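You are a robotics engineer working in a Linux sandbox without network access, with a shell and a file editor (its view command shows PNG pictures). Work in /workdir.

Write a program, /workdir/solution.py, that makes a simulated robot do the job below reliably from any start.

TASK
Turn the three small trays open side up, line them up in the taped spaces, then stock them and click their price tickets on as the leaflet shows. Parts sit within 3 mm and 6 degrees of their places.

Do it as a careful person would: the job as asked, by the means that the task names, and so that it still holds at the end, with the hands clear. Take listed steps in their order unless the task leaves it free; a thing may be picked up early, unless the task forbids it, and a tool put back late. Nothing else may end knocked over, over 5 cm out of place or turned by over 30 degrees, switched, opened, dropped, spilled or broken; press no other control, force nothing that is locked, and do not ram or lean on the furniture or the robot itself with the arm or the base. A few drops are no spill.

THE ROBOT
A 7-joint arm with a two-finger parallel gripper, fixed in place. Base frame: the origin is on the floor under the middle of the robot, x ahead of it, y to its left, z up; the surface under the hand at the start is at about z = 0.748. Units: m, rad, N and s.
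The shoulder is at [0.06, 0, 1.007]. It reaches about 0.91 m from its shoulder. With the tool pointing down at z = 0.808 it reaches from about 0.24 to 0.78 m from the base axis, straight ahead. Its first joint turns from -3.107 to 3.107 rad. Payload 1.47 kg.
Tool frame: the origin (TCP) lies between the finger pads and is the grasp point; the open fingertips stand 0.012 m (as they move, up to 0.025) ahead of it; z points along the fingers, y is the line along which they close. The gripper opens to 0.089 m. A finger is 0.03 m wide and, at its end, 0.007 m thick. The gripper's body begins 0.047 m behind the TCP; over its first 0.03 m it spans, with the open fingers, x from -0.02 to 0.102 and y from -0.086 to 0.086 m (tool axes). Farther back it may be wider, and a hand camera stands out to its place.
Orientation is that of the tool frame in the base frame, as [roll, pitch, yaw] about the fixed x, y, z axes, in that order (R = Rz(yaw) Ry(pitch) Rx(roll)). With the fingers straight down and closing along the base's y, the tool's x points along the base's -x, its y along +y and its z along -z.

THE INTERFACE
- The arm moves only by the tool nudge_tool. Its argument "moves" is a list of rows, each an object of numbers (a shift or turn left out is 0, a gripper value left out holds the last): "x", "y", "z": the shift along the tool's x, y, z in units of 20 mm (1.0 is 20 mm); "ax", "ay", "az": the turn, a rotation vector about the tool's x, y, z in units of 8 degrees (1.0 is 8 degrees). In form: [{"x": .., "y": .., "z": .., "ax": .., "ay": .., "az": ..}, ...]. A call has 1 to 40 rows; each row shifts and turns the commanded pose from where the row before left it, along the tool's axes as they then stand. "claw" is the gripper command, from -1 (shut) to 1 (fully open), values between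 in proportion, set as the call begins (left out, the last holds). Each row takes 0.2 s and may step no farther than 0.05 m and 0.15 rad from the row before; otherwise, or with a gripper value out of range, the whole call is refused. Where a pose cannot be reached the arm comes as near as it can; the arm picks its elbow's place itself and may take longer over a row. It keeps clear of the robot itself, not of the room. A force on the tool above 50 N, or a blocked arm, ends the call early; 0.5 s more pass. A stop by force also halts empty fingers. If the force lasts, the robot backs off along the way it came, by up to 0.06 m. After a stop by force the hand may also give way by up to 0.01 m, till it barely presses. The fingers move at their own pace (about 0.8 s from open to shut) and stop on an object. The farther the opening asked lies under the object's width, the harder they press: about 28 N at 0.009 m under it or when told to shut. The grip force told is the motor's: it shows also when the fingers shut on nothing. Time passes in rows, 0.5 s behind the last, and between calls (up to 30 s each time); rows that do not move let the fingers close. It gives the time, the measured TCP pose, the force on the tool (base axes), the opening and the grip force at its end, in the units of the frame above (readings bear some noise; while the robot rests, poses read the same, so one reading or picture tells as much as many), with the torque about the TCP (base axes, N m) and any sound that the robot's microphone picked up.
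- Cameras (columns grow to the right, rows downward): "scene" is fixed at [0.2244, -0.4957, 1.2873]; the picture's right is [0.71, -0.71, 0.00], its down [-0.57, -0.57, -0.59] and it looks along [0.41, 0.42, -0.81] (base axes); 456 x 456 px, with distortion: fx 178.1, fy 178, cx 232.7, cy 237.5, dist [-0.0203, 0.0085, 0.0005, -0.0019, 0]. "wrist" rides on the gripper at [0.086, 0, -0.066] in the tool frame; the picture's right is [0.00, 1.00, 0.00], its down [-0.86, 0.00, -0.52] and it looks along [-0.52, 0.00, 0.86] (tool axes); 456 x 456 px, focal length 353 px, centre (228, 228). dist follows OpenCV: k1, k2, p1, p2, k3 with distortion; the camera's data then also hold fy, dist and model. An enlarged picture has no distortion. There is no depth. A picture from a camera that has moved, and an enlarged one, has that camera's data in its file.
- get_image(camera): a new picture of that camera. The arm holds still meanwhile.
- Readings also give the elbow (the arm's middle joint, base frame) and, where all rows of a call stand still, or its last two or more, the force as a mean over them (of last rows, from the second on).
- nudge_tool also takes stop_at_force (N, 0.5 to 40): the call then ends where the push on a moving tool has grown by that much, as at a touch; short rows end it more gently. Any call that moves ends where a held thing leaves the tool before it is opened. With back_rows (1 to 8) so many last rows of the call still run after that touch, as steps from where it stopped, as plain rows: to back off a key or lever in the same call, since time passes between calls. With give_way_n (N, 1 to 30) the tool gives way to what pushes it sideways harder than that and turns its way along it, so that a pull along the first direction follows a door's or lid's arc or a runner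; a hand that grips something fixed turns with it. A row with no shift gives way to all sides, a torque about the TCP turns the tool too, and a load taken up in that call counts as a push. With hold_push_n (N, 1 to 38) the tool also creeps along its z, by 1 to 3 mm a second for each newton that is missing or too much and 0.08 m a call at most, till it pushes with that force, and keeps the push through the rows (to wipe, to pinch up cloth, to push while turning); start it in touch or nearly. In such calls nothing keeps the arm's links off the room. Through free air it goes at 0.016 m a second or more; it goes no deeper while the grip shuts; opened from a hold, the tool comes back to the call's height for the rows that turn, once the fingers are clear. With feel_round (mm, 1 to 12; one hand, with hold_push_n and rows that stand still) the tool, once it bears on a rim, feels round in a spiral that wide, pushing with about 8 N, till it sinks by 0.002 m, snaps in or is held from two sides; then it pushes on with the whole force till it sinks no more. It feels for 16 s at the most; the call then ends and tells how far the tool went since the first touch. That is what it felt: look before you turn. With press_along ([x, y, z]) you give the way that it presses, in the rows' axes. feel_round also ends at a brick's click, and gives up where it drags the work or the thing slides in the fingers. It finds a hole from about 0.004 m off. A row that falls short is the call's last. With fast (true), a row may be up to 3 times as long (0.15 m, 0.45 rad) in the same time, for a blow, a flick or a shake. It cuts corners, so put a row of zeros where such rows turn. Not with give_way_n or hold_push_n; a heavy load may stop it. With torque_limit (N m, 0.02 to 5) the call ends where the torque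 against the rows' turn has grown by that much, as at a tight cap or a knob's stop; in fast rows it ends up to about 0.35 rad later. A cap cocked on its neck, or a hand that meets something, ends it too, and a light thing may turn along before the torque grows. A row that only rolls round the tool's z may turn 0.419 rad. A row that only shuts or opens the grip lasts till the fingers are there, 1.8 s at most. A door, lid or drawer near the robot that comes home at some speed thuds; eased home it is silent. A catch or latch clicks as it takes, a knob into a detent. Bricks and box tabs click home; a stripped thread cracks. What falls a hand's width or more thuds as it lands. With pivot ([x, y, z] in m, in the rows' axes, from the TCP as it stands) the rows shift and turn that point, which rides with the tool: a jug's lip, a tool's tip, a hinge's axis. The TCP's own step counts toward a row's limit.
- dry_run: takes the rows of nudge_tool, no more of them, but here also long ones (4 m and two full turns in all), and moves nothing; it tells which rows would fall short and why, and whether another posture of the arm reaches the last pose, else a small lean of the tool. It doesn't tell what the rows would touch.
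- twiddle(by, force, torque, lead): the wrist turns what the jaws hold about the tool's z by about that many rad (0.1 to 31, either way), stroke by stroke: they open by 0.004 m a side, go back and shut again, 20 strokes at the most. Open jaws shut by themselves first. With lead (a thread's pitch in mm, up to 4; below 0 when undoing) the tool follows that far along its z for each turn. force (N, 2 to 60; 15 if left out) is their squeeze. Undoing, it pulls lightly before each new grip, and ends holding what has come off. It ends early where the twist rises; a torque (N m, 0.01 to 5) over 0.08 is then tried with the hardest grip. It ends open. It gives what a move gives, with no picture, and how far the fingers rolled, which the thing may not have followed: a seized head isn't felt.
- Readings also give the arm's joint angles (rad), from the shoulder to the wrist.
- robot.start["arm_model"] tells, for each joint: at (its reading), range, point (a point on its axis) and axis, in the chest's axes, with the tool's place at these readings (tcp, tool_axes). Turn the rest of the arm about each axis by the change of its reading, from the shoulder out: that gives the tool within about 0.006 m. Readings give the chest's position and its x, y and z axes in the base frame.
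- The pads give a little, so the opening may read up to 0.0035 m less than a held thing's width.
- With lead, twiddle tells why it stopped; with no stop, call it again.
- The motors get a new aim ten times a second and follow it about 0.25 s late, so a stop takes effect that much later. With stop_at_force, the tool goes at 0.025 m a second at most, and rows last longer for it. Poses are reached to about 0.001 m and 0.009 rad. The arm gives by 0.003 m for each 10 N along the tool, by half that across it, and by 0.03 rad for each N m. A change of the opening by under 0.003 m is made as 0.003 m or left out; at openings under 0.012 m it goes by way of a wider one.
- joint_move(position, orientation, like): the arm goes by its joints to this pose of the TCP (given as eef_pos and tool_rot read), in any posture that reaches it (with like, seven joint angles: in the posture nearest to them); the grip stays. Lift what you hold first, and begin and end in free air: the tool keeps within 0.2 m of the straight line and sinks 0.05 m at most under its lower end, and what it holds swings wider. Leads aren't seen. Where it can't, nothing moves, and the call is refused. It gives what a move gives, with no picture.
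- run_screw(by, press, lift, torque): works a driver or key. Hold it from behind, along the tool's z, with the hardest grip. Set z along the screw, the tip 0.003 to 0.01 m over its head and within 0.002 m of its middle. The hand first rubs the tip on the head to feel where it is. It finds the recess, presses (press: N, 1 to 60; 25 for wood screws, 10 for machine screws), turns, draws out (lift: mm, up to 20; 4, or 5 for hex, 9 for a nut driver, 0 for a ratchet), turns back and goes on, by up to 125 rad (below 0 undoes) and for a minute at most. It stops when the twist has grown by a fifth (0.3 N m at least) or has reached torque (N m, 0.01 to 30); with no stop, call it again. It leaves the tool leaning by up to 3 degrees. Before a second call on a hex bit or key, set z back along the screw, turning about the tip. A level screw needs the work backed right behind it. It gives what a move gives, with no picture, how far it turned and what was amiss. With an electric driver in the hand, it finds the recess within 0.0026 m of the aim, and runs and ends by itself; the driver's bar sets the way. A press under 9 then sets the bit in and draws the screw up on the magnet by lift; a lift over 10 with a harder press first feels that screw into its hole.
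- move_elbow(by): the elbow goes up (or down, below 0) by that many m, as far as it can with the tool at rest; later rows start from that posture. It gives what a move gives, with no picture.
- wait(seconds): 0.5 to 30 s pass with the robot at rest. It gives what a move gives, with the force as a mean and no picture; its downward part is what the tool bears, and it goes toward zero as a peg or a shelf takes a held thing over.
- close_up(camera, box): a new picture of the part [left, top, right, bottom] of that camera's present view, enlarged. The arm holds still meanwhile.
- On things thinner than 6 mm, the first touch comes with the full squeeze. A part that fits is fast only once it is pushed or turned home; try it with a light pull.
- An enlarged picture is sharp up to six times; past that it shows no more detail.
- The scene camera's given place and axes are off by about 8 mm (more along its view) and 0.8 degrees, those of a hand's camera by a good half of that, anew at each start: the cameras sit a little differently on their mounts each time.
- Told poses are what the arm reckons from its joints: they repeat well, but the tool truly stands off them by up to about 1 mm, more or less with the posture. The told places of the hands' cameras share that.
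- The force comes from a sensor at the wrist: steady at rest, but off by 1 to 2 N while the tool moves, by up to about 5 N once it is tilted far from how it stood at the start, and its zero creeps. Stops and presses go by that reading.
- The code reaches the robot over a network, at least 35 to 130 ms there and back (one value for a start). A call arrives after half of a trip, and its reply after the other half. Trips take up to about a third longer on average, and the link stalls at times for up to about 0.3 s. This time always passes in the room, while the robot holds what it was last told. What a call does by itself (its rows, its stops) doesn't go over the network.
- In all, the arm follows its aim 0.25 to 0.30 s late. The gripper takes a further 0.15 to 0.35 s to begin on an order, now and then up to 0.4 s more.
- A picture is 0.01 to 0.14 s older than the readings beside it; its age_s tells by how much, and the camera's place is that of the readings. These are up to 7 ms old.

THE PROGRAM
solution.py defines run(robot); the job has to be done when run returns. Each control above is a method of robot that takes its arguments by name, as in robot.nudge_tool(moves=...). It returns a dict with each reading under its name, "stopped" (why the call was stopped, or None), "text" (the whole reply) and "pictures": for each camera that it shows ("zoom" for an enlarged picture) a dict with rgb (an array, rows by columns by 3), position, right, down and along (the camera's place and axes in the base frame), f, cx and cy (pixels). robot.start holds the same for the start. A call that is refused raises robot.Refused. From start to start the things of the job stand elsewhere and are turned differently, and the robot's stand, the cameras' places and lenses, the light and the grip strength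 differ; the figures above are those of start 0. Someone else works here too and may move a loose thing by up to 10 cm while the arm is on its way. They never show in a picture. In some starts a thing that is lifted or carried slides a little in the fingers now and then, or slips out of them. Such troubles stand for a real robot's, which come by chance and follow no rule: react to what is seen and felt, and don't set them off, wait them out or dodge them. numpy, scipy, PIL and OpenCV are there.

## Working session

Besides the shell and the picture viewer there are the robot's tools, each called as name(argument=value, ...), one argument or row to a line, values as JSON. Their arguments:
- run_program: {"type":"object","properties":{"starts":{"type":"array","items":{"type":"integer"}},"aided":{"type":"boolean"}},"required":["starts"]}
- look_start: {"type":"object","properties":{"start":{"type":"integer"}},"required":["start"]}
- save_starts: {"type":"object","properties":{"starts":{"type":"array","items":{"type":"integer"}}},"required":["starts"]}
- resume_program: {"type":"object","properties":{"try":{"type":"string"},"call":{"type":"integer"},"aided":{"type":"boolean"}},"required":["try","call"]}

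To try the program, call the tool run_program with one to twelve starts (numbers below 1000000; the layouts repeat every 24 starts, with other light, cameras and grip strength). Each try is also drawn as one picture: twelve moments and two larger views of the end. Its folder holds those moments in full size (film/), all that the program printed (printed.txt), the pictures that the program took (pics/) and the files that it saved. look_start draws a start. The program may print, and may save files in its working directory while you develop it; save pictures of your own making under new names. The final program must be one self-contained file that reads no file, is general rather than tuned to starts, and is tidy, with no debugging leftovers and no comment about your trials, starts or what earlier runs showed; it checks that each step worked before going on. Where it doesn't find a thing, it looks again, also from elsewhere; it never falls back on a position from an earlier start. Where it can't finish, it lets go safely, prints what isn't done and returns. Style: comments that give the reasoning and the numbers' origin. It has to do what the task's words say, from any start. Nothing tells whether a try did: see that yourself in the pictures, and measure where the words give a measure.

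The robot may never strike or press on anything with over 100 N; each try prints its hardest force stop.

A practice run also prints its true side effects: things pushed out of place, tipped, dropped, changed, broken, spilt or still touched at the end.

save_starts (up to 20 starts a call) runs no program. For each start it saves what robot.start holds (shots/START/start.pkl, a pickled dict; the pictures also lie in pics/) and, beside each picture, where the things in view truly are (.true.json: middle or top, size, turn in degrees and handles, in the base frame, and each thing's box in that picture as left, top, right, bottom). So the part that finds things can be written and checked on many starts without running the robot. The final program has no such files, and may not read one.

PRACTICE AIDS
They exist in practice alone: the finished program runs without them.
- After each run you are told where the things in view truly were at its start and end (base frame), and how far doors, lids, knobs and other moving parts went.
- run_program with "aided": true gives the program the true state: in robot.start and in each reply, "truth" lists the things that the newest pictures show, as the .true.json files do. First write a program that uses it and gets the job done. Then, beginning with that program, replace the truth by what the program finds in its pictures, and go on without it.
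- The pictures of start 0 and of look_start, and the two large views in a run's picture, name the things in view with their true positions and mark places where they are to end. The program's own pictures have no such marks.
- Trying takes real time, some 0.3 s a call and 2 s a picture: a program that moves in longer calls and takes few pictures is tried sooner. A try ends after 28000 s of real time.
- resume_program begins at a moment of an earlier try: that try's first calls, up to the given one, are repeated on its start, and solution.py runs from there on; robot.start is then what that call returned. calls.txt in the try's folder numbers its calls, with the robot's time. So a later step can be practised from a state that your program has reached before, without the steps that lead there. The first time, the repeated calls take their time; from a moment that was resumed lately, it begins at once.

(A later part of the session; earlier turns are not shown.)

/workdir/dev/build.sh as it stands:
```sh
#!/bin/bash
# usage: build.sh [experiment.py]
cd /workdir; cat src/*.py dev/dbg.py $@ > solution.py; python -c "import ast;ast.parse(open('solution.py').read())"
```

```bash
cd /workdir && cat src/f_trays.py; cat tmp/k10.py; ls runs | tail -30
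```

```text
# ----------------------------------------------------------------------------------- the trays

# An upturned tray stands on its handles, so its long rims are 14 mm off the plate. One finger goes
# under the far rim and levers it up while the studs hold the near rim; the other finger then shuts
# on the wall, and the hand swings the tray over.
STAGE_X = STUD_X + 0.094            # the tray's middle for that: its rim 9 mm from the studs
RIM_DEPTH = 0.022                   # how far the fingers reach over the rim
# The tray's angle, the hand's pitch (degrees), and how far the finger has been pushed in.
LEVER = ((5, 50, 0.002), (10, 48, 0.004), (15, 46, 0.008), (22, 43, 0.016), (30, 39, 0.022),
         (40, 34, 0.025), (50, 30, 0.025))
# The hand then shuts in steps: its opening, and how much nearer the rim comes as the tray rears up.
SHUT = ((0.062, 0.010), (0.036, 0.020))
WALL = 0.004                        # the opening that is shut on the wall, rim and all
# As steep as leaves the upper finger 4 mm over the tray: the hand then clears the cartons behind.
HOOK_PITCH, HOOK_HEIGHT = 51, 0.0078


def see_tray(scene, colour):
    """Looks at the tray of that space from above. If it doesn't show well there, it is sought
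    from three sides, and then looked at where it is."""
    tray = scene.all("tray", colour)[0]
    for distance in (0.38, 0.46):
        views = [scene.view(tray.place + 0.01 * X, 0.33)]
        found = refine(tray, views, reaches=(0.003, 0.0015, 0.001))
        if found.quality < 0.85:
            found = find_tray(views, tray.place, 0.1)
        if not found or found.quality < 0.8:
            views += [scene.view(tray.place, distance, leaned(Z, side * DEG, 15 * DEG)) for side in (90, 200, 340)]
            found = find_tray(views, tray.place, 0.12)
        if found:
            moved = apart(found.frame, tray.frame)
            tray = scene.renew(tray, replace(found, colour=colour, frame=facing(found.frame, scene.plate)))
            LOG('seen', colour, tray.state, (inverse(scene.space(colour)) @ tray.frame)[:3, 3] * 1e3, wrap(yaw_of(tray.frame) - yaw_of(scene.plate), np.pi) / DEG, tray.quality, len(views), np.arccos(tray.frame[2, 2]) / DEG)
            if moved < 0.04:
                break
    if not found:
        raise Trouble(f"the tray of the {colour} space isn't to be seen")
    scene.notice(views[0])
    return tray


def approach(scene, plans, *but):
    """A plan is a path for the tool, and the hand's opening at each of its poses. Takes the hand
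    to the start of the first plan that is clear, and gives its path. If loose things are in the
    way of all, one of them is set aside."""
    blocked = None
    for path, gaps in plans:
        swept = sum((hand(gap).moved(T) for T, gap in zip(path, gaps)), Solid())
        postures = scene.postures_along(path)
        if postures is not None and swept.spacing(scene.obstacles(*but, *scene.loose())) > 0.001:
            if swept.spacing(scene.obstacles(*but)) > 0.001:
                scene.travel(path[0], postures[0])
                scene.arm.grip(gaps[0])
                return path
            blocked = blocked or swept
    if blocked:
        make_room(scene, blocked, 0.002)
    raise Trouble("something was in the hand's way" if blocked else "the tray can't be reached")


def hanging(scene, tray):
    """The end (1 or -1) of an upturned tray whose handle has dropped off the plate, or 0."""
    return next((end for end in (1, -1)
                 if apply(tray.frame, Y * end * TRAY_RIM[1])[2] < scene.plate[2, 3] - 0.006), 0)


def lift_handle(scene, tray, end):
    """Gets a dropped handle back on the plate. The fingertips press the tray's end against the
    plate's, and take it up by their friction; at the top it slides in."""
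    arm, gap, plans = scene.arm, 0.040, []
    inward = -end * unit(tray.frame[:3, 1] * (1, 1, 0))
    along = np.cross(inward, Z)
    wall = apply(tray.frame, (0, end * 0.1050, TRAY_HEIGHT - 0.024))      # halfway up
    for lean, side in product((0, 10 * DEG, 20 * DEG), (1, -1)):      # leaning, it reaches farther
        upright = tool_pose(wall - inward * FINGER_HALF + Z * fingertip(gap), side * along, -Z)
        start = shifted(about(wall, -along * lean) @ upright, -0.008 * inward)
        plans.append(([shifted(start, 0.08 * Z), start, shifted(start, 0.09 * inward + 0.02 * Z)],
                      [gap] * 3))
    _, start, _ = approach(scene, plans, *scene.all("tray"))
    if arm.slide(start, step=0.005, stop_at_force=5):
        raise Trouble("the fingers met something beside the tray")
    caught = arm.slide(shifted(start, 0.09 * inward), step=0.002, stop_at_force=4)
    DBG(scene, 'against')
    if caught:
        # The wall leans by 14 degrees; going up at 20 keeps the pressure on.
        top = shifted(arm.tool, 0.022 * Z + 0.009 * inward)
        arm.slide(shifted(arm.tool, 0.001 * inward), top, step=0.002, pressing=True)
        DBG(scene, 'up')
        arm.slide(shifted(top, 0.03 * inward), step=0.003, stop_at_force=6)
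        DBG(scene, 'in')
    x, y, _ = tray.place + (arm.tool - start)[:3, 3] - 0.008 * inward
    scene.renew(tray, replace(tray, frame=flat(x, y, scene.plate[2, 3], yaw_of(tray.frame))))
    arm.slide(shifted(arm.tool, 0.07 * Z - 0.01 * inward))


def drag_tray(scene, tray, goal):
    """Presses both open fingertips on an upturned tray and slides it. They hold better on the
    plastic than the tray does on the plate, but creep, so the slide is quick and a little long."""
    way, angle = (goal - tray.frame)[:3, 3], wrap(yaw_of(goal) - yaw_of(tray.frame))
    more = 0.06 * angle + np.clip(angle, -1.5 * DEG, 1.5 * DEG)
    beyond, plans = shifted(goal, 0.03 * way) @ spun(Z * more), []
    for side in (1, -1):
        touch = tool_pose(Z * (TRAY_HEIGHT + fingertip(OPEN)), -side * Y, -Z)
        start, end = tray.frame @ touch, beyond @ touch
        plans.append(([shifted(start, 0.07 * Z), start, end, shifted(end, 0.07 * Z)], [OPEN] * 4))
    _, start, end, _ = approach(scene, plans, *scene.all("tray"))
    scene.renew(tray, replace(tray, frame=goal))
    press_and_slide(scene.arm, start, end, 6)


def at_rim(frame, point, pitch, gap, camera, depth=0.0):
    """The tool pointing back over a tray and down by `pitch` degrees, with the lower pad's face
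    on a point (in the tray's frame) and its tip `depth` past it."""
    z = -np.cos(pitch * DEG) * X - np.sin(pitch * DEG) * Z
    up = np.cross(Y, z)
    return frame @ tool_pose(point + up * gap / 2 - z * (fingertip(gap) - depth), camera * up, z)


def raised_rim(degrees):
    """The far rim of an upturned tray at that angle. The tray first tips over the ends of its
    handles, 22 mm from its middle, and from 14 degrees on over the near rim."""
    half, lean = TRAY_RIM[0], turn(-Y * degrees * DEG)
    if degrees < 14:
        return lean @ (half + 0.022, 0, HANDLE) - 0.022 * X
    return lean @ (2 * half, 0, 0) - (half + 0.0015) * X


def flip_plan(start, goal, aside, camera):
    """The hand's way for turning a tray over, taking its rim at `aside` from the middle."""
    start, goal = start @ pose(aside * Y), goal @ pose(aside * Y)
    tip = np.array([TRAY_RIM[0] + 0.004, 0, HOOK_HEIGHT])
    path = [at_rim(start, tip + by, HOOK_PITCH + steeper, OPEN, camera)
            for by, steeper in ((0.08 * Z, 8), (0, 0), (-0.011 * X, 0))]
    for angle, pitch, push in LEVER:
        rim = raised_rim(angle) - push * X
        path.append(at_rim(start, rim, pitch, OPEN, camera, 0.011))
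    gaps = [OPEN] * len(path) + [gap for gap, _ in SHUT] + [WALL] * 7
    path += [at_rim(start, rim - nearer * X, pitch, gap, camera, 0.011) for gap, nearer in SHUT]
    lifted = shifted(path[-1], 0.032 * Z - 0.005 * start[:3, 0])
    over = shifted(lifted, 0.01 * Z) @ spun(X * camera * 20 * DEG)
    # The tray hangs nearly level when the hand is 8 degrees past upright.
    down = at_rim(goal, np.array([-0.075, 0, 0.047]), 98, WALL, camera, RIM_DEPTH)
    return path + [lifted, *between(over, shifted(down, 0.10 * Z), 5), down], gaps


def flip_tray(scene, tray, goal):
    """Where the rim's middle is too far off, it is taken nearer by, but still opposite the studs."""
    arm = scene.arm
    plans = [flip_plan(tray.frame, goal, aside, camera)
             for aside, camera in product((0, -0.02 * np.sign(tray.place[1])), (1, -1))]
    _, hook, under, *lever, half_shut, shut, lifted, over, _, _, _, above, down = approach(scene, plans, tray)
    arm.slide(shifted(hook, 0.012 * Z), step=0.02)
    if arm.slide(hook, step=0.003, stop_at_force=6) and apart(arm.tool, hook) > 0.003:
        raise Trouble("the finger met something beside the tray")
    arm.slide(under, step=0.003)
    arm.slide(*lever, step=0.006)
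    DBG(scene, 'levered')
    for (gap, _), T in zip(SHUT, (half_shut, shut)):
        arm.slide(T, step=0.005, claw=arm.claw(gap))
    arm.grip(0)
    # The tray is jammed till it has been lifted. As it snaps flat between the pads, the robot may
    # take it for lost and stop; the opening tells whether it is.
    with suppress(Trouble):
        arm.slide(lifted, step=0.004)
    arm.slide(lifted, step=0.004)
    DBG(scene, 'lifted')
    if not holds(arm, WALL + 0.001):
        raise Trouble("the tray's wall isn't between the fingers")
    arm.slide(over, above, step=0.012)
    DBG(scene, 'above')
    arm.slide(shifted(down, 0.018 * Z), step=0.015)
    arm.slide(shifted(down, -0.004 * Z), step=0.002, stop_at_force=3)
    DBG(scene, 'down')
    arm.grip(0.016)
    scene.renew(tray, replace(tray, state="up", frame=goal))
    arm.slide(arm.aim @ pose(-0.07 * Z), step=0.015)


def shift_tray(scene, tray, goal):
    """Pinches a long wall of an upright tray and slides it. An empty one that stands far off is
    lifted, as the studs or the plate's edge may be in its way."""
    arm, opening, plans = scene.arm, 0.018, []
    empty = not any(scene.tray_at(thing.place) is tray for thing in scene.loose())
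    lift = 0.035 * Z * (empty and not near(tray.frame, goal, 0.025, 20))
    for y, half, camera in product((0, 0.03, -0.03), (spun(Z * np.pi), np.eye(4)), (1, -1)):
        wall = at_rim(half, np.array([-0.0778, y, 0.047]), 90 + TRAY_LEAN / DEG, WALL, camera, RIM_DEPTH)
        start, end = tray.frame @ wall, goal @ wall
        plans.append(([start @ pose(-0.07 * Z), start, shifted(start, lift), shifted(end, lift), end,
                       end @ pose(-0.07 * Z)], [opening] * 6))
    _, start, *way, end, away = approach(scene, plans, tray)
    arm.slide(start @ pose(-0.032 * Z))
    if arm.slide(start, step=0.004, stop_at_force=4):
        raise Trouble("the fingers met something at the tray's wall")
    arm.grip(0)
    DBG(scene, 'pinched')
    if not arm.holding:
        arm.grip(opening)
        raise Trouble("the fingers missed the tray's wall")
    if arm.slide(*way if lift.any() else (), end, step=0.003, stop_at_force=12):
        raise Trouble("the tray is caught on something")
    DBG(scene, 'shifted')
    arm.grip(opening)
    scene.renew(tray, replace(tray, frame=goal))
    arm.slide(away, step=0.015)


def stage(scene, colour):
    """Where an upturned tray is turned over; the outer ones stand 10 mm aside to make room."""
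    return scene.space(colour) @ pose((STAGE_X, 0.010 * SPACES[colour], 0))


def stage_tray(scene, colour):
    for degrees in (3, 3, 3, 5, 5, 5):
        tray = see_tray(scene, colour)
        if tray.state == "up" or near(tray.frame, stage(scene, colour), 0.0013 * degrees, degrees):
            return tray
        if hanging(scene, tray):
            lift_handle(scene, tray, hanging(scene, tray))
        else:
            drag_tray(scene, tray, stage(scene, colour))
    raise Trouble("the tray doesn't slide to where it is to be turned")


def turn_tray(scene, colour):
    for _ in range(3):
        tray = stage_tray(scene, colour)
        if tray.state == "up":
            return
        flip_tray(scene, tray, scene.space(colour))
    raise Trouble("the tray doesn't turn over")


def line_up_tray(scene, colour, allowed=0.0016):
    """The tray has to be within 3 mm, and pictures are true to about half a millimetre."""
    for allowed in (allowed, allowed, 0.0022, 0.0024, 0.0024):
        tray = see_tray(scene, colour)
        if tray.state == "down":
            turn_tray(scene, colour)
        elif near(tray.frame, scene.space(colour), allowed, 1.2):
            return
        else:
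            shift_tray(scene, tray, scene.space(colour))
    raise Trouble("the tray doesn't come to its space")

exec(open('dev/lib.py').read())
class Done(Exception): pass
def carry(scene,m,*a): raise Done(f'{m.thing.kind} {m.thing.state}->{m.goal.thing.state} cost {m.cost:.1f} w {m.grip.width} tilt {np.arccos(-m.take.path[-1][2,2])/DEG:.0f} {np.arccos(-m.put.path[-1][2,2])/DEG:.0f}')
def drag(*a): return False
rng=np.random.default_rng(int(sys.argv[1]))
for f in sorted(glob.glob('runs/054_start*/kbluen.pkl'))[int(sys.argv[1])::2]:
    for name in ['upside','end','tilt','wall','wallend']:
        sc=runscene(f); old=sc.all('ticket','green'); sc.things=[t for t in sc.things if t not in old]
        for _ in range(100):
            spot=sc.plate@flat(rng.uniform(0.16,0.25),rng.uniform(-.5,.5),-PLATE_THICK,rng.uniform(0,7))
            lie={'upside':pose(Z*TICKET_HEIGHT,turn(X*np.pi)),'end':pose(Z*0.035,turn(X*np.pi/2)),'tilt':pose(Z*0.009,turn(Y*0.9))}.get(name)
            t=Thing('ticket','green','askew',spot@lie) if lie is not None else Thing('ticket','green','up',sc.space(rng.choice(list(SPACES)))@(flat(rng.choice([-1,1])*0.058,rng.uniform(-.04,.04),TRAY_FLOOR) if name=='wall' else flat(0,rng.choice([-1,1])*0.089,TRAY_FLOOR,np.pi/2)))
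            if lie is None:
                if name=='wall': sc.things=[x for x in sc.things if x.kind=='tray' or x.solid.spacing(t.solid)>-0.002]
                break
            if t.solid.spacing(sc.walls+sc.solids())>0.01: break
        sc.things.append(t); t0=time.time()
        try: right_up(sc,t) if t.state=='askew' else stand_ticket(sc,t)
        except (Done,Trouble) as e: print(f[9:16],name,(apply(inverse(sc.plate),t.place)*1e3).round(),e,round(time.time()-t0,1),flush=True)
051_start6
051_start7
051_start8
051_start9
052_start10
053_start10
054_start0
054_start10
054_start13
054_start14
054_start15
054_start17
054_start19
054_start2
054_start3
054_start4
054_start5
054_start9
055_start0
055_start10
055_start11
055_start13
055_start16
055_start17
055_start18
055_start2
055_start4
055_start5
055_start6
055_start7
```

```bash
cd /workdir && dev/build.sh && cp -r src src_v5 && wc -l solution.py
```

```text
2479 solution.py
```

run_program(
  starts=[24,25,26,27,28,29,30,31,32,33,34,35],
)

```text
start 24: the program ran to its end; ended at 1234 s after 888 calls; force stops 0; side effects: none; picture: runs/056_start24/film.png
truly, at the start (base frame, m): 
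truly, at the end (base frame, m): small basket tray middle [0.4, 0.133, 0.786], turned -90.0 degrees; small basket tray middle [0.4, -0.105, 0.786], turned -90.0 degrees; small basket tray middle [0.401, -0.343, 0.786], turned -90.0 degrees; dish bar pack middle [0.4, 0.133, 0.779], turned 0.0 degrees; dish bar pack middle [0.4, 0.074, 0.779], turned 0.0 degrees; scrub pad pack middle [0.4, -0.106, 0.786], turned 0.0 degrees; scrub pad pack middle [0.4, -0.048, 0.786], turned 0.0 degrees; scrub pad pack middle [0.399, -0.164, 0.786], turned 180.0 degrees; laundry bar pack middle [0.401, -0.402, 0.782], turned 180.0 degrees; laundry bar pack middle [0.4, -0.286, 0.782], turned 180.0 degrees; laundry bar pack middle [0.4, -0.344, 0.782], turned 0.0 degrees; price ticket middle [0.275, 0.133, 0.781], turned -90.0 degrees; price ticket middle [0.275, -0.105, 0.781], turned -90.0 degrees; price ticket middle [0.275, -0.343, 0.781], turned -90.0 degrees
Trying to line up the tray for the blue cartons: the fingers met something at the tray's wall.
All done.

start 25: the program ran to its end; ended at 1324 s after 961 calls; force stops 0; side effects: none; picture: runs/056_start25/film.png
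truly, at the start (base frame, m): 
truly, at the end (base frame, m): small basket tray middle [0.4, 0.235, 0.786], turned -90.0 degrees; small basket tray middle [0.401, -0.004, 0.786], turned -90.0 degrees; small basket tray middle [0.401, -0.243, 0.786], turned -90.0 degrees; dish bar pack middle [0.4, 0.291, 0.779], turned 180.0 degrees; dish bar pack middle [0.4, 0.233, 0.779], turned 0.0 degrees; dish bar pack middle [0.4, 0.176, 0.779], turned 0.0 degrees; scrub pad pack middle [0.4, -0.004, 0.786], turned 0.0 degrees; scrub pad pack middle [0.4, 0.054, 0.786], turned 0.0 degrees; scrub pad pack middle [0.401, -0.062, 0.786], turned -180.0 degrees; laundry bar pack middle [0.4, -0.301, 0.782], turned -180.0 degrees; laundry bar pack middle [0.401, -0.185, 0.782], turned -180.0 degrees; laundry bar pack middle [0.401, -0.243, 0.782], turned 0.0 degrees; price ticket middle [0.275, -0.243, 0.781], turned -90.0 degrees
Trying to turn the tray for the yellow cartons: stopped in row 13: the held thing left the tool; the commanded pose is now the measured one.
All done.

start 26: the program ran to its end; ended at 1557 s after 1144 calls; force stops 0; side effects: none; picture: runs/056_start26/film.png
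truly, at the start (base frame, m): 
truly, at the end (base frame, m): small basket tray middle [0.4, 0.232, 0.786], turned -90.0 degrees; small basket tray middle [0.4, -0.005, 0.786], turned -90.0 degrees; small basket tray middle [0.4, -0.242, 0.786], turned -90.0 degrees; dish bar pack middle [0.4, 0.175, 0.779], turned 0.0 degrees; dish bar pack middle [0.399, 0.233, 0.779], turned 0.0 degrees; dish bar pack middle [0.4, 0.29, 0.779], turned 0.0 degrees; scrub pad pack middle [0.4, -0.005, 0.786], turned 0.0 degrees; scrub pad pack middle [0.4, -0.063, 0.786], turned -180.0 degrees; scrub pad pack middle [0.4, 0.053, 0.786], turned -180.0 degrees; laundry bar pack middle [0.4, -0.301, 0.782], turned -180.0 degrees; laundry bar pack middle [0.4, -0.184, 0.782], turned 0.0 degrees; laundry bar pack middle [0.401, -0.243, 0.782], turned 0.0 degrees; price ticket middle [0.275, 0.233, 0.781], turned -90.0 degrees; price ticket middle [0.275, -0.005, 0.781], turned -90.0 degrees; price ticket middle [0.275, -0.243, 0.781], turned -90.0 degrees
Trying to stock the green cartons: the fingers found nothing to press on.
Trying to stock the green cartons: stopped in row 5: the held thing left the tool; the commanded pose is now the measured one.
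While backing off: the tool hasn't got where it was sent.
While backing off: the tool hasn't got where it was sent.
While backing off: the tool hasn't got where it was sent.
Trying to click the yellow ticket on: stopped in row 5: the held thing left the tool; the commanded pose is now the measured one.
All done.

start 27: the program ran to its end; ended at 1372 s after 972 calls; force stops 0; side effects: none; picture: runs/056_start27/film.png
truly, at the start (base frame, m): 
truly, at the end (base frame, m): small basket tray middle [0.451, 0.184, 0.786], turned -90.0 degrees; small basket tray middle [0.45, -0.055, 0.786], turned -90.0 degrees; small basket tray middle [0.45, -0.292, 0.786], turned -90.0 degrees; dish bar pack middle [0.45, 0.125, 0.779], turned 0.0 degrees; scrub pad pack middle [0.451, -0.055, 0.786], turned 0.0 degrees; scrub pad pack middle [0.451, 0.003, 0.786], turned 0.0 degrees; scrub pad pack middle [0.45, -0.113, 0.786], turned 0.0 degrees; laundry bar pack middle [0.451, -0.35, 0.782], turned 0.0 degrees; laundry bar pack middle [0.45, -0.234, 0.782], turned 0.0 degrees; laundry bar pack middle [0.451, -0.292, 0.782], turned -180.0 degrees; price ticket middle [0.325, -0.055, 0.781], turned -90.0 degrees; price ticket middle [0.325, -0.293, 0.781], turned -90.0 degrees
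Trying to click the yellow ticket on: stopped in row 4: the held thing left the tool; the commanded pose is now the measured one.
All done.

start 28: the program ran to its end; ended at 1318 s after 954 calls; force stops 0; side effects: none; picture: runs/056_start28/film.png
truly, at the start (base frame, m): 
truly, at the end (base frame, m): small basket tray middle [0.4, 0.333, 0.786], turned -90.0 degrees; small basket tray middle [0.4, 0.096, 0.786], turned -90.0 degrees; small basket tray middle [0.4, -0.142, 0.786], turned -90.0 degrees; dish bar pack middle [0.4, 0.276, 0.779], turned 0.0 degrees; dish bar pack middle [0.4, 0.334, 0.779], turned 0.0 degrees; dish bar pack middle [0.401, 0.392, 0.779], turned 0.0 degrees; scrub pad pack middle [0.401, 0.154, 0.786], turned 0.0 degrees; scrub pad pack middle [0.401, 0.096, 0.786], turned 0.0 degrees; scrub pad pack middle [0.4, 0.038, 0.786], turned 180.0 degrees; laundry bar pack middle [0.401, -0.2, 0.782], turned 0.0 degrees; laundry bar pack middle [0.4, -0.084, 0.782], turned 0.0 degrees; laundry bar pack middle [0.4, -0.142, 0.782], turned 1.0 degrees; price ticket middle [0.275, 0.333, 0.781], turned -90.0 degrees; price ticket middle [0.275, 0.095, 0.781], turned -90.0 degrees; price ticket middle [0.275, -0.143, 0.781], turned -90.0 degrees
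Trying to stock the green cartons: the fingers missed the green carton.
Trying to stock the blue cartons: stopped in row 5: the held thing left the tool; the commanded pose is now the measured one.
All done.

start 29: the program ran to its end; ended at 1360 s after 933 calls; force stops 0; side effects: none; picture: runs/056_start29/film.png
truly, at the start (base frame, m): 
truly, at the end (base frame, m): small basket tray middle [0.4, 0.083, 0.786], turned -90.0 degrees; small basket tray middle [0.4, -0.155, 0.786], turned -90.0 degrees; small basket tray middle [0.4, -0.393, 0.786], turned -89.0 degrees; dish bar pack middle [0.399, 0.083, 0.779], turned 0.0 degrees; scrub pad pack middle [0.4, -0.154, 0.786], turned 0.0 degrees; scrub pad pack middle [0.401, -0.212, 0.786], turned 0.0 degrees; laundry bar pack middle [0.399, -0.335, 0.782], turned -180.0 degrees; laundry bar pack middle [0.401, -0.451, 0.782], turned 0.0 degrees; laundry bar pack middle [0.4, -0.392, 0.782], turned 1.0 degrees; price ticket middle [0.275, -0.393, 0.781], turned -90.0 degrees
Trying to line up the tray for the blue cartons: the fingers met something at the tray's wall.
All done.

start 30: the program ran to its end; ended at 1512 s after 1035 calls; force stops 0; side effects: none; picture: runs/056_start30/film.png
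truly, at the start (base frame, m): 
truly, at the end (base frame, m): small basket tray middle [0.399, 0.233, 0.786], turned -90.0 degrees; small basket tray middle [0.4, -0.005, 0.786], turned -90.0 degrees; small basket tray middle [0.4, -0.243, 0.786], turned -90.0 degrees; dish bar pack middle [0.399, 0.233, 0.779], turned 0.0 degrees; dish bar pack middle [0.399, 0.291, 0.779], turned 0.0 degrees; dish bar pack middle [0.399, 0.175, 0.779], turned 0.0 degrees; scrub pad pack middle [0.4, -0.006, 0.786], turned 0.0 degrees; scrub pad pack middle [0.4, 0.053, 0.786], turned 0.0 degrees; scrub pad pack middle [0.399, -0.063, 0.786], turned 0.0 degrees; laundry bar pack middle [0.4, -0.186, 0.782], turned 0.0 degrees; laundry bar pack middle [0.399, -0.243, 0.782], turned 0.0 degrees; laundry bar pack middle [0.399, -0.302, 0.782], turned -180.0 degrees; price ticket middle [0.275, -0.005, 0.781], turned -90.0 degrees; price ticket middle [0.275, -0.243, 0.781], turned -90.0 degrees
Trying to stock the green cartons: the fingers met something at the green carton.
All done.

start 31: the program ran to its end; ended at 1209 s after 863 calls; force stops 0; side effects: none; picture: runs/056_start31/film.png
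truly, at the start (base frame, m): 
truly, at the end (base frame, m): small basket tray middle [0.45, 0.133, 0.786], turned -90.0 degrees; small basket tray middle [0.45, -0.105, 0.786], turned -90.0 degrees; small basket tray middle [0.451, -0.342, 0.786], turned -90.0 degrees; dish bar pack middle [0.45, 0.074, 0.779], turned 0.0 degrees; scrub pad pack middle [0.45, -0.105, 0.786], turned 0.0 degrees; scrub pad pack middle [0.45, -0.047, 0.786], turned 0.0 degrees; scrub pad pack middle [0.45, -0.163, 0.786], turned 0.0 degrees; laundry bar pack middle [0.45, -0.401, 0.782], turned -180.0 degrees; laundry bar pack middle [0.451, -0.285, 0.782], turned 180.0 degrees; laundry bar pack middle [0.451, -0.343, 0.782], turned 0.0 degrees; price ticket middle [0.325, 0.133, 0.781], turned -90.0 degrees; price ticket middle [0.325, -0.105, 0.781], turned -90.0 degrees; price ticket middle [0.325, -0.343, 0.781], turned -90.0 degrees
Trying to stock the yellow cartons: the fingers missed the yellow carton.
All done.

start 32: the program ran to its end; ended at 1224 s after 865 calls; force stops 0; side effects: none; picture: runs/056_start32/film.png
truly, at the start (base frame, m): 
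truly, at the end (base frame, m): small basket tray middle [0.401, 0.334, 0.786], turned -90.0 degrees; small basket tray middle [0.4, 0.095, 0.786], turned -90.0 degrees; small basket tray middle [0.401, -0.143, 0.786], turned -90.0 degrees; dish bar pack middle [0.401, 0.275, 0.779], turned 0.0 degrees; dish bar pack middle [0.4, 0.392, 0.779], turned 0.0 degrees; dish bar pack middle [0.4, 0.334, 0.779], turned 0.0 degrees; scrub pad pack middle [0.4, 0.038, 0.786], turned 0.0 degrees; scrub pad pack middle [0.401, 0.154, 0.786], turned 0.0 degrees; scrub pad pack middle [0.399, 0.096, 0.786], turned 0.0 degrees; laundry bar pack middle [0.4, -0.2, 0.782], turned 0.0 degrees; laundry bar pack middle [0.401, -0.085, 0.782], turned 0.0 degrees; laundry bar pack middle [0.401, -0.143, 0.782], turned -1.0 degrees; price ticket middle [0.275, 0.333, 0.781], turned -90.0 degrees; price ticket middle [0.275, 0.095, 0.781], turned -90.0 degrees; price ticket middle [0.275, -0.143, 0.781], turned -90.0 degrees
All done.

start 33: the program ran to its end; ended at 1313 s after 891 calls; force stops 0; side effects: none; picture: runs/056_start33/film.png
truly, at the start (base frame, m): 
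truly, at the end (base frame, m): small basket tray middle [0.4, 0.133, 0.786], turned -90.0 degrees; small basket tray middle [0.4, -0.105, 0.786], turned -90.0 degrees; small basket tray middle [0.401, -0.343, 0.786], turned -90.0 degrees; dish bar pack middle [0.4, 0.19, 0.779], turned 0.0 degrees; scrub pad pack middle [0.4, -0.106, 0.786], turned 0.0 degrees; scrub pad pack middle [0.399, -0.164, 0.786], turned 0.0 degrees; laundry bar pack middle [0.401, -0.402, 0.782], turned -180.0 degrees; laundry bar pack middle [0.4, -0.286, 0.782], turned -180.0 degrees; laundry bar pack middle [0.401, -0.343, 0.782], turned 0.0 degrees; price ticket middle [0.275, -0.105, 0.781], turned -90.0 degrees; price ticket middle [0.275, -0.343, 0.781], turned -90.0 degrees
All done.

start 34: the program ran to its end; ended at 1293 s after 878 calls; force stops 0; side effects: none; picture: runs/056_start34/film.png
truly, at the start (base frame, m): 
truly, at the end (base frame, m): small basket tray middle [0.399, 0.182, 0.786], turned -90.0 degrees; small basket tray middle [0.399, -0.054, 0.786], turned -90.0 degrees; small basket tray middle [0.4, -0.293, 0.786], turned -90.0 degrees; dish bar pack middle [0.4, 0.181, 0.779], turned 0.0 degrees; dish bar pack middle [0.399, 0.239, 0.779], turned 0.0 degrees; dish bar pack middle [0.399, 0.124, 0.779], turned 0.0 degrees; scrub pad pack middle [0.399, 0.003, 0.786], turned 0.0 degrees; scrub pad pack middle [0.4, -0.113, 0.786], turned 180.0 degrees; scrub pad pack middle [0.399, -0.055, 0.786], turned -180.0 degrees; laundry bar pack middle [0.4, -0.352, 0.782], turned 0.0 degrees; laundry bar pack middle [0.399, -0.236, 0.782], turned 0.0 degrees; laundry bar pack middle [0.4, -0.293, 0.782], turned 0.0 degrees; price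 ticket middle [0.275, 0.183, 0.781], turned -90.0 degrees; price ticket middle [0.275, -0.055, 0.781], turned -90.0 degrees; price ticket middle [0.275, -0.293, 0.781], turned -90.0 degrees
All done.

start 35: the program ran to its end; ended at 1346 s after 922 calls; force stops 0; side effects: none; picture: runs/056_start35/film.png
truly, at the start (base frame, m): 
truly, at the end (base frame, m): small basket tray middle [0.45, 0.233, 0.786], turned -90.0 degrees; small basket tray middle [0.45, -0.005, 0.786], turned -90.0 degrees; small basket tray middle [0.451, -0.244, 0.786], turned -90.0 degrees; dish bar pack middle [0.449, 0.175, 0.779], turned 0.0 degrees; dish bar pack middle [0.45, 0.233, 0.779], turned 0.0 degrees; dish bar pack middle [0.45, 0.291, 0.779], turned 0.0 degrees; scrub pad pack middle [0.451, -0.005, 0.786], turned 0.0 degrees; scrub pad pack middle [0.451, 0.053, 0.786], turned 0.0 degrees; scrub pad pack middle [0.45, -0.063, 0.786], turned 0.0 degrees; laundry bar pack middle [0.451, -0.301, 0.782], turned 0.0 degrees; laundry bar pack middle [0.451, -0.186, 0.782], turned -180.0 degrees; laundry bar pack middle [0.451, -0.243, 0.782], turned 0.0 degrees; price ticket middle [0.325, 0.233, 0.781], turned -90.0 degrees; price ticket middle [0.325, -0.005, 0.781], turned -90.0 degrees; price ticket middle [0.325, -0.243, 0.781], turned -90.0 degrees; leaflet middle [0.823, -0.009, 0.873], turned -88.0 degrees
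Trying to click the blue ticket on: the blue ticket has slipped.
All done.
```

```bash
cd /workdir; for s in 24 25 26 28 29 30 31 35; do echo "=== $s"; grep -B7 -A3 "PRINT Trying\|PRINT While" runs/056_start$s/log.txt | cut -c1-260; done | head -220
```

```text
=== 24
[157 t248 cpu23] STEP line up the tray for the yellow cartons
[159 t250 cpu24] seen yellow up [-5.   0.7  0. ] 0.05 1.0 1 0.0
[164 t258 cpu24] pinched tool [ 474.8 -105.   804.8] err [-0.3 -0.1  0.2] F [-0.2  0.5  1.2] gap 3.1
[165 t259 cpu24] shifted tool [ 479.7 -105.3  804.9] err [-0.5  0.3  0.3] F [-0.1  0.4  1.3] gap 3.1
[170 t265 cpu24] seen yellow up [ 0.4 -0.7  0. ] 0.24 1.0 1 0.0
[170 t265 cpu24] STEP line up the tray for the blue cartons
[172 t268 cpu24] seen blue up [-3.8 -0.7  0. ] -0.2 1.0 1 0.0
[176 t275 cpu25] PRINT Trying to line up the tray for the blue cartons: the fingers met something at the tray's wall.
[178 t279 cpu25] STEP line up the tray for the blue cartons
[181 t282 cpu26] seen blue up [  6.2 -87.7   0. ] -0.0 0.99 1 0.0
[184 t287 cpu26] seen blue up [  6.3 -87.8   0. ] 0.01 1.0 1 0.0
=== 25
[96 t142 cpu25] seen yellow down [-30.1  -0.4   0. ] -0.74 0.97 1 0.0
[96 t142 cpu25] STEP turn the tray for the yellow cartons
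[98 t143 cpu25] seen yellow down [-29.8  -0.3   0. ] -0.81 0.96 1 0.0
[106 t161 cpu26] levered tool [346.   -5.6 920.5] err [-0.2 -0.3 -0.2] F [ 0.4 -1.1  0.3] gap 88.8
[111 t168 cpu26] lifted tool [345.1  -5.3 935.8] err [ 0.2 -0.  -0.2] F [ 0.4 -1.  -0.4] gap 2.7
[112 t171 cpu26] STOPPED nudge_tool stopped in row 13: the held thing left the tool; the commanded pose is now the measured one
[112 t171 cpu26] SOUND ['thud']
[112 t171 cpu26] PRINT Trying to turn the tray for the yellow cartons: stopped in row 13: the held thing left the tool; the commanded pose is now the measured one.
[114 t175 cpu26] STEP turn the tray for the yellow cartons
[117 t179 cpu27] seen yellow up [-34.7   6.5   0. ] 10.18 1.0 1 0.0
[117 t179 cpu27] STEP turn the tray for the green cartons
=== 26
[271 t415 cpu29] seen green up [ 0.3 -0.6  0. ] 0.06 1.0 1 0.0
[271 t415 cpu30] stock green [(array([-0.3,  0.7]), 0.1, 1.0), (array([0.1, 0.1]), 0.2, 1.0)]
[273 t417 cpu30] DRAG green carton way [-21.1 -45.3   0. ] lean 30.0 spot [  0. -10.  40.]
[278 t424 cpu30] pressed 1.44 [-0.1 -0.1 -0.6] [-0.1  0.8  0. ]
[279 t425 cpu30] pressed 2.91 [ 0.1 -0.4 -2.1] [-0.3  0.8  0. ]
[280 t426 cpu30] pressed 4.38 [-0.  -0.4 -4.1] [-0.2  1.1  0. ]
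[281 t427 cpu30] pressed 5.85 [-0.1  0.2 -5. ] [-0.3  0.9  0.1]
[281 t427 cpu30] PRINT Trying to stock the green cartons: the fingers found nothing to press on.
[283 t430 cpu30] STEP stock the green cartons
[291 t440 cpu30] examine green carton [0.0] [310.1 318.9 -16. ]
[296 t447 cpu32] tumbled [('c', -1.0), ('c', -1.0), ('c', -1.0), ('c', -1.0), ('c', -1.0)] []
--
[417 t598 cpu39] examined green carton up 0.95 [319.6 256.7 -16. ] z [0. 0. 1.] x [-0.4  0.9  0. ]
[420 t602 cpu39] seen green up [ 0.5 -0.7  0. ] 0.07 1.0 1 0.0
[420 t602 cpu39] stock green [(array([-0.2,  0.5]), 0.1, 1.0), (array([0.2, 0.1]), 0.2, 0.98)]
[423 t606 cpu41] MOVE carton green up -> up cost 4.64 grip 3.47 tilt 24.0 24.0 open 66.0 66.0 rooms 0.2 0.17 from [320.4 257.  -16. ] to [205.  80. -16.]
[427 t612 cpu41] hover 1.0 0.84 0.82 [-0.5  1.6] 0.35
[430 t619 cpu41] shut tool [727.1 237.7 780.8] err [ 0.4 -1.  -0.8] F [0.7 0.5 0.6] gap 42.0
[432 t622 cpu41] STOPPED nudge_tool stopped in row 5: the held thing left the tool; the commanded pose is now the measured one
[432 t622 cpu41] PRINT Trying to stock the green cartons: stopped in row 5: the held thing left the tool; the commanded pose is now the measured one.
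[434 t625 cpu41] PRINT While backing off: the tool hasn't got where it was sent.
[436 t627 cpu41] PRINT While backing off: the tool hasn't got where it was sent.
[438 t629 cpu41] PRINT While backing off: the tool hasn't got where it was sent.
[438 t629 cpu41] STEP stock the green cartons
[450 t645 cpu41] examine green carton [0.97] [323.6 253.1 -16. ]
[450 t645 cpu41] barcode green [ 0.  -0.1 -1.2]
--
[905 t1255 cpu70] put tool [ 556.2 -196.7  760.9] err [ 0.3 -0.1  0.5] F [0.3 0.3 0.5] gap 70.0
[917 t1266 cpu71] examine yellow ticket [0.26, 0.99, 0.63] [ 170.2 -200.4  -16. ]
[917 t1266 cpu71] examined yellow ticket lying 0.99 [ 170.2 -200.3  -16. ] z [ 0.8 -0.5 -0.2] x [-0.2  0.1 -1. ]
[917 t1266 cpu72] MOVE ticket yellow lying -> up cost 3.28 grip 1.38 tilt 28.0 59.31 open 88.7 88.7 rooms 0.26 0.24 from [ 170.2 -200.3  -16. ] to [ 170. -200.  -16.]
[923 t1274 cpu72] hover 0.99 1.0 0.98 [-1.3  0. ] 0.02
[926 t1282 cpu72] shut tool [ 571.  -205.4  765.7] err [ 0.4 -0.1  0.9] F [0.2 0.5 0.8] gap 70.0
[928 t1284 cpu72] STOPPED nudge_tool stopped in row 5: the held thing left the tool; the commanded pose is now the measured one
[928 t1284 cpu72] PRINT Trying to click the yellow ticket on: stopped in row 5: the held thing left the tool; the commanded pose is now the measured one.
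[930 t1288 cpu72] STEP click the yellow ticket on
[943 t1304 cpu72] examine yellow ticket [0.3, 0.95, 0.57] [ 169.4 -200.3  -16. ]
[943 t1304 cpu72] examined yellow ticket lying 0.95 [ 169.  -199.7  -16. ] z [ 0.8 -0.5 -0.2] x [-0.2  0.1 -1. ]
=== 28
[286 t437 cpu32] shut tool [400.7 396.  816. ] err [-0.3  0.2 -0.2] F [-0.3 -0.3 -0.2] gap 42.0
[287 t438 cpu32] put tool [400.5 391.4 816.3] err [-0.2 -0.  -0.4] F [-0.3 -0.2 -0.3] gap 42.0
[293 t446 cpu32] seen green up [ 0.3 -0.2  0. ] 0.06 1.0 1 0.0
[293 t446 cpu32] stock green [(array([0.2, 0.8]), 0.0, 1.0), (array([0.3, 0.6]), 0.1, 0.97)]
[295 t448 cpu33] MOVE carton green up -> up cost 2.97 grip 0.0 tilt 0.0 0.0 open 66.0 45.6 rooms 0.12 2.85 from [208.9 230.5 -16. ] to [  0.2 179.9   3. ]
[298 t451 cpu33] hover 0.88 1.0 0.92 [0.5 0.2] 0.21
[301 t458 cpu33] shut tool [609.4 326.  783.9] err [-0.1 -0.2  0.2] F [-0.3 -0.4 -0.2] gap 35.7
[301 t458 cpu33] PRINT Trying to stock the green cartons: the fingers missed the green carton.
[303 t462 cpu33] STEP stock the green cartons
[312 t472 cpu34] examine green carton [0.0] [208.9 230.5 -16. ]
[319 t482 cpu36] tumbled [('c', 0.83), ('c', 0.73), ('c', 0.62), ('c', 0.6), ('c', 0.6)] [0.55, 0.91]
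--
[564 t822 cpu49] examined blue carton up 1.0 [212.5 376.6 -16. ] z [0. 0. 1.] x [-0.9  0.4  0. ]
[567 t826 cpu49] seen blue up [0.2 0.3 0. ] 0.09 0.97 1 0.0
[567 t826 cpu49] stock blue [(array([-0.1, -0.8]), 0.0, 1.0), (array([-0., -0.]), 0.0, 1.0)]
[570 t830 cpu50] MOVE carton blue up -> up cost 3.94 grip 1.0 tilt 24.0 24.0 open 64.0 43.6 rooms 0.18 2.76 from [210.6 378.9 -16. ] to [   0.2 -295.8    3. ]
[574 t836 cpu50] hover 1.0 1.0 0.96 [-2.2  0.6] -0.19
[577 t842 cpu50] shut tool [607.  476.4 787.7] err [ 0.5 -0.3 -0.2] F [ 0.2 -0.2  0.6] gap 39.9
[579 t845 cpu50] STOPPED nudge_tool stopped in row 5: the held thing left the tool; the commanded pose is now the measured one
[579 t845 cpu50] PRINT Trying to stock the blue cartons: stopped in row 5: the held thing left the tool; the commanded pose is now the measured one.
[581 t848 cpu50] STEP stock the blue cartons
[593 t862 cpu50] examine blue carton [0.98] [212.3 379.2 -16. ]
[593 t862 cpu50] barcode blue [ 0.   0.  -2.5]
=== 29
[158 t266 cpu24] STEP line up the tray for the yellow cartons
[160 t267 cpu24] seen yellow up [-2.4 -0.5  0. ] 0.09 1.0 1 0.0
[165 t276 cpu25] pinched tool [ 476.8 -154.8  804.2] err [-0.8  0.2 -0.4] F [-0.1 -0.1  1.6] gap 3.2
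[166 t277 cpu25] shifted tool [ 479.8 -154.3  804.5] err [-0.2  0.2 -0.1] F [-0.5 -0.3  1.4] gap 3.2
[171 t283 cpu25] seen yellow up [0.3 0.3 0. ] 0.2 1.0 1 0.0
[171 t283 cpu25] STEP line up the tray for the blue cartons
[173 t286 cpu25] seen blue up [-4.  -0.9  0. ] 0.06 1.0 1 0.0
[178 t294 cpu25] PRINT Trying to line up the tray for the blue cartons: the fingers met something at the tray's wall.
[180 t298 cpu25] STEP line up the tray for the blue cartons
[184 t303 cpu27] seen blue up [-19.4 -68.4   0. ] 0.01 0.84 1 0.0
[186 t306 cpu27] seen blue up [-20.  -68.1   0. ] 0.11 1.0 1 0.0
=== 30
[194 t307 cpu25] examine green carton [0.93] [209.4  17.7 -16. ]
[194 t307 cpu25] barcode green [ 0.  -0.1 -2.4]
[194 t307 cpu25] examined green carton up 0.93 [207.4  17.7 -16. ] z [0. 0. 1.] x [1.  0.1 0. ]
[197 t312 cpu25] seen green up [-0.6  0.4  0. ] 0.27 0.92 1 0.0
[197 t312 cpu25] stock green []
[200 t317 cpu26] MOVE carton green up -> up cost 0.16 grip 0.0 tilt 0.0 0.0 open 66.0 66.0 rooms 0.08 0.08 from [205.7 197.7 -16. ] to [ -0.3 238.2   3. ]
[203 t320 cpu26] hover 0.85 1.0 0.93 [-0.2 -0.3] 0.14
[205 t325 cpu26] PRINT Trying to stock the green cartons: the fingers met something at the green carton.
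[207 t328 cpu26] STEP stock the green cartons
[221 t348 cpu27] examine green carton [0.23] [205.7 197.7 -16. ]
[227 t356 cpu29] tumbled [('c', 0.94), ('c', 0.93), ('c', 0.93), ('c', 0.93), ('c', 0.93)] [0.89, 0.89, 0.89, 0.9, 0.9]
=== 31
[339 t525 cpu39] lifted tool [ 658.1 -237.5  884.2] err [-0.   0.1  0.2] F [ 0.9 -1.2 -0.6] gap 39.3
[347 t537 cpu39] put tool [450.  -46.7 819.2] err [0.1 0.4 0.7] F [ 1.  -1.3 -0.3] gap 39.3
[354 t546 cpu39] seen yellow up [-0.1  0.5  0. ] -0.03 1.0 1 0.0
[354 t546 cpu39] stock yellow [(array([-0.2, -0.1]), 0.4, 1.0), (array([ 0.1, -0.4]), 0.1, 1.0)]
[357 t550 cpu40] MOVE carton yellow up -> up cost 2.47 grip 0.0 tilt 0.0 0.0 open 64.0 43.6 rooms 0.11 2.36 from [ 212.6 -217.9  -16. ] to [ -0.1 -57.8   3. ]
[360 t554 cpu40] hover 1.0 1.0 0.96 [-0.1 -0.4] 0.02
[363 t560 cpu40] shut tool [ 662.6 -323.3  799. ] err [-0.4 -0.4 -0. ] F [ 0.8 -1.5 -0.1] gap 34.1
[363 t560 cpu40] PRINT Trying to stock the yellow cartons: the fingers missed the yellow carton.
[365 t564 cpu40] STEP stock the yellow cartons
[373 t574 cpu41] examine yellow carton [0.0] [ 212.6 -217.9  -16. ]
[378 t580 cpu42] tumbled [('c', -0.75), ('c', -0.85), ('c', -0.86), ('c', -0.86), ('c', -0.93)] []
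=== 35
[773 t1140 cpu64] examine blue ticket [0.38, 0.96, 0.6] [ 174.7 -369.7  -16. ]
[773 t1140 cpu64] examined blue ticket lying 0.96 [ 174.6 -369.5  -16. ] z [-0.3  0.9 -0.2] x [ 0.1 -0.2 -1. ]
[773 t1140 cpu65] MOVE ticket blue lying -> up cost 3.08 grip 0.88 tilt 36.0 58.31 open 88.7 88.7 rooms 0.27 0.33 from [ 174.6 -369.5  -16. ] to [ 170. -280.  -16.]
[776 t1145 cpu65] hover 0.92 1.0 0.93 [-0.4 -0.2] 0.01
[779 t1152 cpu65] shut tool [ 624.8 -372.2  764.9] err [ 0.1  0.5 -0.2] F [ 0.2  0.8 -0.1] gap 69.9
[781 t1155 cpu65] lifted tool [ 624.5 -371.5  849.7] err [-0.2  1.2 -0.4] F [ 0.   0.2 -0.7] gap 69.9
[795 t1173 cpu65] STOPPED nudge_tool stopped in row 7: the held thing left the tool; the commanded pose is now the measured one
[795 t1173 cpu65] PRINT Trying to click the blue ticket on: the blue ticket has slipped.
[797 t1177 cpu65] STEP click the blue ticket on
[811 t1194 cpu66] examine blue ticket [0.45, 0.84, 0.57] [ 185.3 -233.5  -16. ]
[818 t1203 cpu72] tumbled [('t', 0.9), ('t', 0.9), ('t', 0.9), ('t', 0.89), ('t', 0.89)] [0.86, 0.87, 0.86, 0.87, 0.87]
```

```bash
cd /workdir && grep -h " feel \| pull " runs/056_start*/log.txt | cut -c1-150 | head -90; grep -c " press " runs/056_start*/log.txt
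```

```text
[595 t872 cpu50] feel [-0.3 -7.9  7.2] [ 0.5 -0.1  0.3]
[610 t886 cpu50] pull [-0.2  0.3 -0.5] [0. 0. 0.] [ 3.2  2.  -6.3] None
[719 t1028 cpu55] feel [ 0.3 -8.2  7.8] [ 0.6 -0.3  0. ]
[734 t1042 cpu55] pull [-0.   0.5 -0.6] [0. 0. 0.] [ 3.5 -1.4 -5.6] None
[849 t1193 cpu60] feel [0.2 8.1 7.5] [-0.2  0.1  1.1]
[865 t1208 cpu60] pull [-0.1  1.8 -0.4] [0.  0.  0.1] [ 2.1 -3.  -7. ] None
[654 t937 cpu58] feel [ 0.2 -7.4  8.1] [-0.6  0.4  1.1]
[669 t951 cpu58] pull [-0.2 -0.4 -0.6] [0. 0. 0.] [ 2.   4.5 -4.9] None
[796 t1123 cpu69] feel [0.1 8.2 7.4] [-0.1 -0.1  1.5]
[811 t1137 cpu69] pull [-0.4  0.3 -0.7] [0. 0. 0.] [ 2.4  0.3 -4.9] None
[917 t1273 cpu73] feel [ 0.6 -8.3  7.2] [0.1 0.  1.5]
[932 t1287 cpu73] pull [-0.5  0.5 -0.4] [0. 0. 0.] [ 4.6 -4.1 -8. ] None
[840 t1175 cpu63] feel [ 0.  -8.1 14.9] [0.  0.2 0.8]
[855 t1189 cpu63] pull [ 0.2 -0.1 -0.7] [0. 0. 0.] [ 2.   2.4 -3.9] None
[1009 t1394 cpu75] feel [ 0.3 -8.6  8.1] [0.1 0.2 0.7]
[1024 t1408 cpu75] pull [ 0.  -0.4 -0.5] [0. 0. 0.] [ 4.   0.6 -5.2] None
[1100 t1506 cpu80] feel [-0.4 -8.6  7.8] [0.  0.2 0.7]
[1115 t1520 cpu80] pull [-0.5 -0.2 -0.3] [0.1 0.  0. ] [ 2.3 -2.5 -7.4] None
[648 t959 cpu69] feel [ 0.7 -7.4  7.3] [ 0.4 -0.3  0.2]
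[663 t973 cpu69] pull [-0.2  0.4 -0.5] [0. 0. 0.] [ 3.8  3.7 -5.6] None
[815 t1181 cpu87] feel [ 0.4 -8.8  6.8] [ 0.  -0.5 -0.1]
[830 t1196 cpu87] pull [-0.5 -0.8 -0.3] [0.  0.  0.1] [ 4.3 -1.4 -8.1] None
[932 t1328 cpu91] feel [ 0.4 -8.2  6.9] [ 0.1 -0.5  1. ]
[947 t1343 cpu91] pull [-0.4 -0.4 -0.8] [0. 0. 0.] [ 1.5 -2.3 -5. ] None
[698 t1007 cpu55] feel [0.9 8.1 7.3] [ 0.  -0.6  0.6]
[714 t1023 cpu55] pull [-0.5 -0.9 -0.4] [ 0.  -0.1  0. ] [ 4.2  2.7 -7.1] None
[825 t1166 cpu61] feel [0.3 8.5 7. ] [-0.1 -0.6  0.2]
[840 t1180 cpu61] pull [-0.7 -1.  -0.5] [0.  0.  0.1] [ 2.3  0.4 -5. ] None
[916 t1276 cpu64] feel [0.  8.1 7.7] [ 0.5 -0.8  0.5]
[931 t1290 cpu64] pull [-0.5 -0.6 -0.6] [0. 0. 0.] [ 2.3 -2.2 -5.7] None
[620 t955 cpu50] feel [ 0.7 -8.4  7.9] [ 0.6 -0.1 -0.4]
[634 t969 cpu50] pull [ 0.5 -0.6 -0.5] [-0.1  0.   0. ] [ 6.9  1.4 -7.4] None
[771 t1148 cpu56] feel [ 0.2 -7.9  8.2] [ 0.5 -0.1  0.1]
[786 t1163 cpu56] pull [ 0.4  0.  -0.4] [0.  0.  0.1] [ 4.3 -2.9 -8.4] None
[890 t1306 cpu62] feel [ 0.5 -7.7  8.2] [0.5 0.2 0.3]
[907 t1323 cpu62] pull [ 0.1 -0.7 -0.5] [0. 0. 0.] [ 1.5  1.  -4.3] None
[723 t1086 cpu71] feel [-0.  -7.7  7.5] [ 0.7 -0.5  0.2]
[738 t1100 cpu71] pull [ 0.8  0.7 -0.6] [-0.1  0.   0.1] [ 3.4  2.4 -4.8] None
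[851 t1270 cpu94] feel [-0.2 -8.3  7.3] [ 0.4 -0.2  0.8]
[865 t1283 cpu94] pull [ 0.5  1.  -0.2] [-0.1  0.   0. ] [ 5.1 -0.1 -9.7] None
[972 t1427 cpu99] feel [ 0.  -8.3  7.5] [0.4 0.  1.2]
[987 t1442 cpu99] pull [ 0.4  0.9 -0.3] [0. 0. 0.] [ 3.2 -3.  -7.8] None
[652 t950 cpu57] feel [ 0.  -8.9  7.3] [ 1.1 -1.6  0.5]
[667 t965 cpu57] pull [ 0.3  0.4 -0.3] [0. 0. 0.] [ 4.4  0.4 -7.8] None
[740 t1063 cpu61] feel [0.5 8.1 8. ] [ 1.  -0.9  0.4]
[755 t1077 cpu61] pull [-0.   1.4 -0.4] [-0.1  0.   0. ] [ 5.4 -2.6 -8. ] None
[824 t1168 cpu65] feel [-0.   8.   7.7] [ 1.1 -0.9  0.7]
[841 t1184 cpu65] pull [-0.2  1.5 -0.7] [0. 0. 0.] [ 1.8 -2.4 -4.5] None
[598 t870 cpu52] feel [0.4 7.5 7.5] [0.9 0.2 0.7]
[614 t886 cpu52] pull [-0.1 -1.4 -0.3] [0.  0.1 0. ] [ 2.   1.7 -8.2] None
[732 t1052 cpu66] feel [ 0.1 -7.7  7.3] [0.3 0.4 1.1]
[747 t1067 cpu66] pull [-0.1  0.1 -0.3] [ 0.  -0.1  0. ] [ 4.8  5.2 -9.3] None
[788 t1116 cpu68] feel [-0.1 -8.   7.1] [0.6 0.1 0.2]
[803 t1130 cpu68] pull [ 0.1  0.8 -0.6] [0. 0. 0.] [ 3.  -1.1 -5.2] None
[625 t947 cpu52] feel [0.1 8.2 7.5] [0.2 0.4 1. ]
[645 t967 cpu52] pull [ 0.2  2.1 -0.5] [0.  0.  0.1] [ 2.3  1.6 -5.1] None
[759 t1143 cpu70] feel [ 0.5 -8.7  7.9] [0.2 0.2 0.7]
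[774 t1159 cpu70] pull [-0.   0.4 -0.3] [-0.1  0.   0. ] [ 6.8 -0.7 -9.7] None
[852 t1268 cpu74] feel [-0.3  7.4  7.8] [-0.2  0.2  0.7]
[868 t1285 cpu74] pull [-0.5  1.  -0.6] [0.  0.  0.1] [ 1.  -1.9 -4.4] None
[581 t876 cpu47] feel [0.3 8.3 7.9] [0.5 0.2 0.1]
[596 t891 cpu47] pull [ 0.6  1.9 -0.6] [ 0.  -0.1  0. ] [ 5.6  3.9 -6.5] None
[711 t1062 cpu65] feel [ 0.2 -8.2  8.1] [ 0.5 -0.4 -0.3]
[726 t1076 cpu65] pull [ 0.9  0.  -0.6] [0. 0. 0.] [ 3.6 -0.5 -6.8] None
[817 t1207 cpu74] feel [-0.3  7.8  7.8] [ 0.6 -0.2 -0.6]
[832 t1222 cpu74] pull [ 0.3  1.6 -0.8] [-0.1  0.   0. ] [ 1.6 -1.6 -5.4] None
[586 t891 cpu49] feel [0.2 8.1 7.3] [ 0.1  0.9 -0.1]
[602 t907 cpu49] pull [-0.1  0.2 -0.4] [0. 0. 0.] [ 2.8  2.9 -7.6] None
[735 t1100 cpu63] feel [0.6 8.  7.6] [ 0.1  0.7 -0.2]
[750 t1116 cpu63] pull [-0.2  0.2 -0.5] [0.  0.  0.1] [ 3.   0.4 -5.8] None
[884 t1305 cpu75] feel [0.6 7.8 7.4] [-0.3 -0.1  0.3]
[899 t1320 cpu75] pull [-0.3 -0.6 -0.6] [0. 0. 0.] [ 2.8 -3.5 -5.6] None
runs/056_start24/log.txt:34
runs/056_start25/log.txt:33
runs/056_start26/log.txt:34
runs/056_start27/log.txt:33
runs/056_start28/log.txt:34
runs/056_start29/log.txt:34
runs/056_start30/log.txt:32
runs/056_start31/log.txt:35
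runs/056_start32/log.txt:34
runs/056_start33/log.txt:37
runs/056_start34/log.txt:33
runs/056_start35/log.txt:34
```

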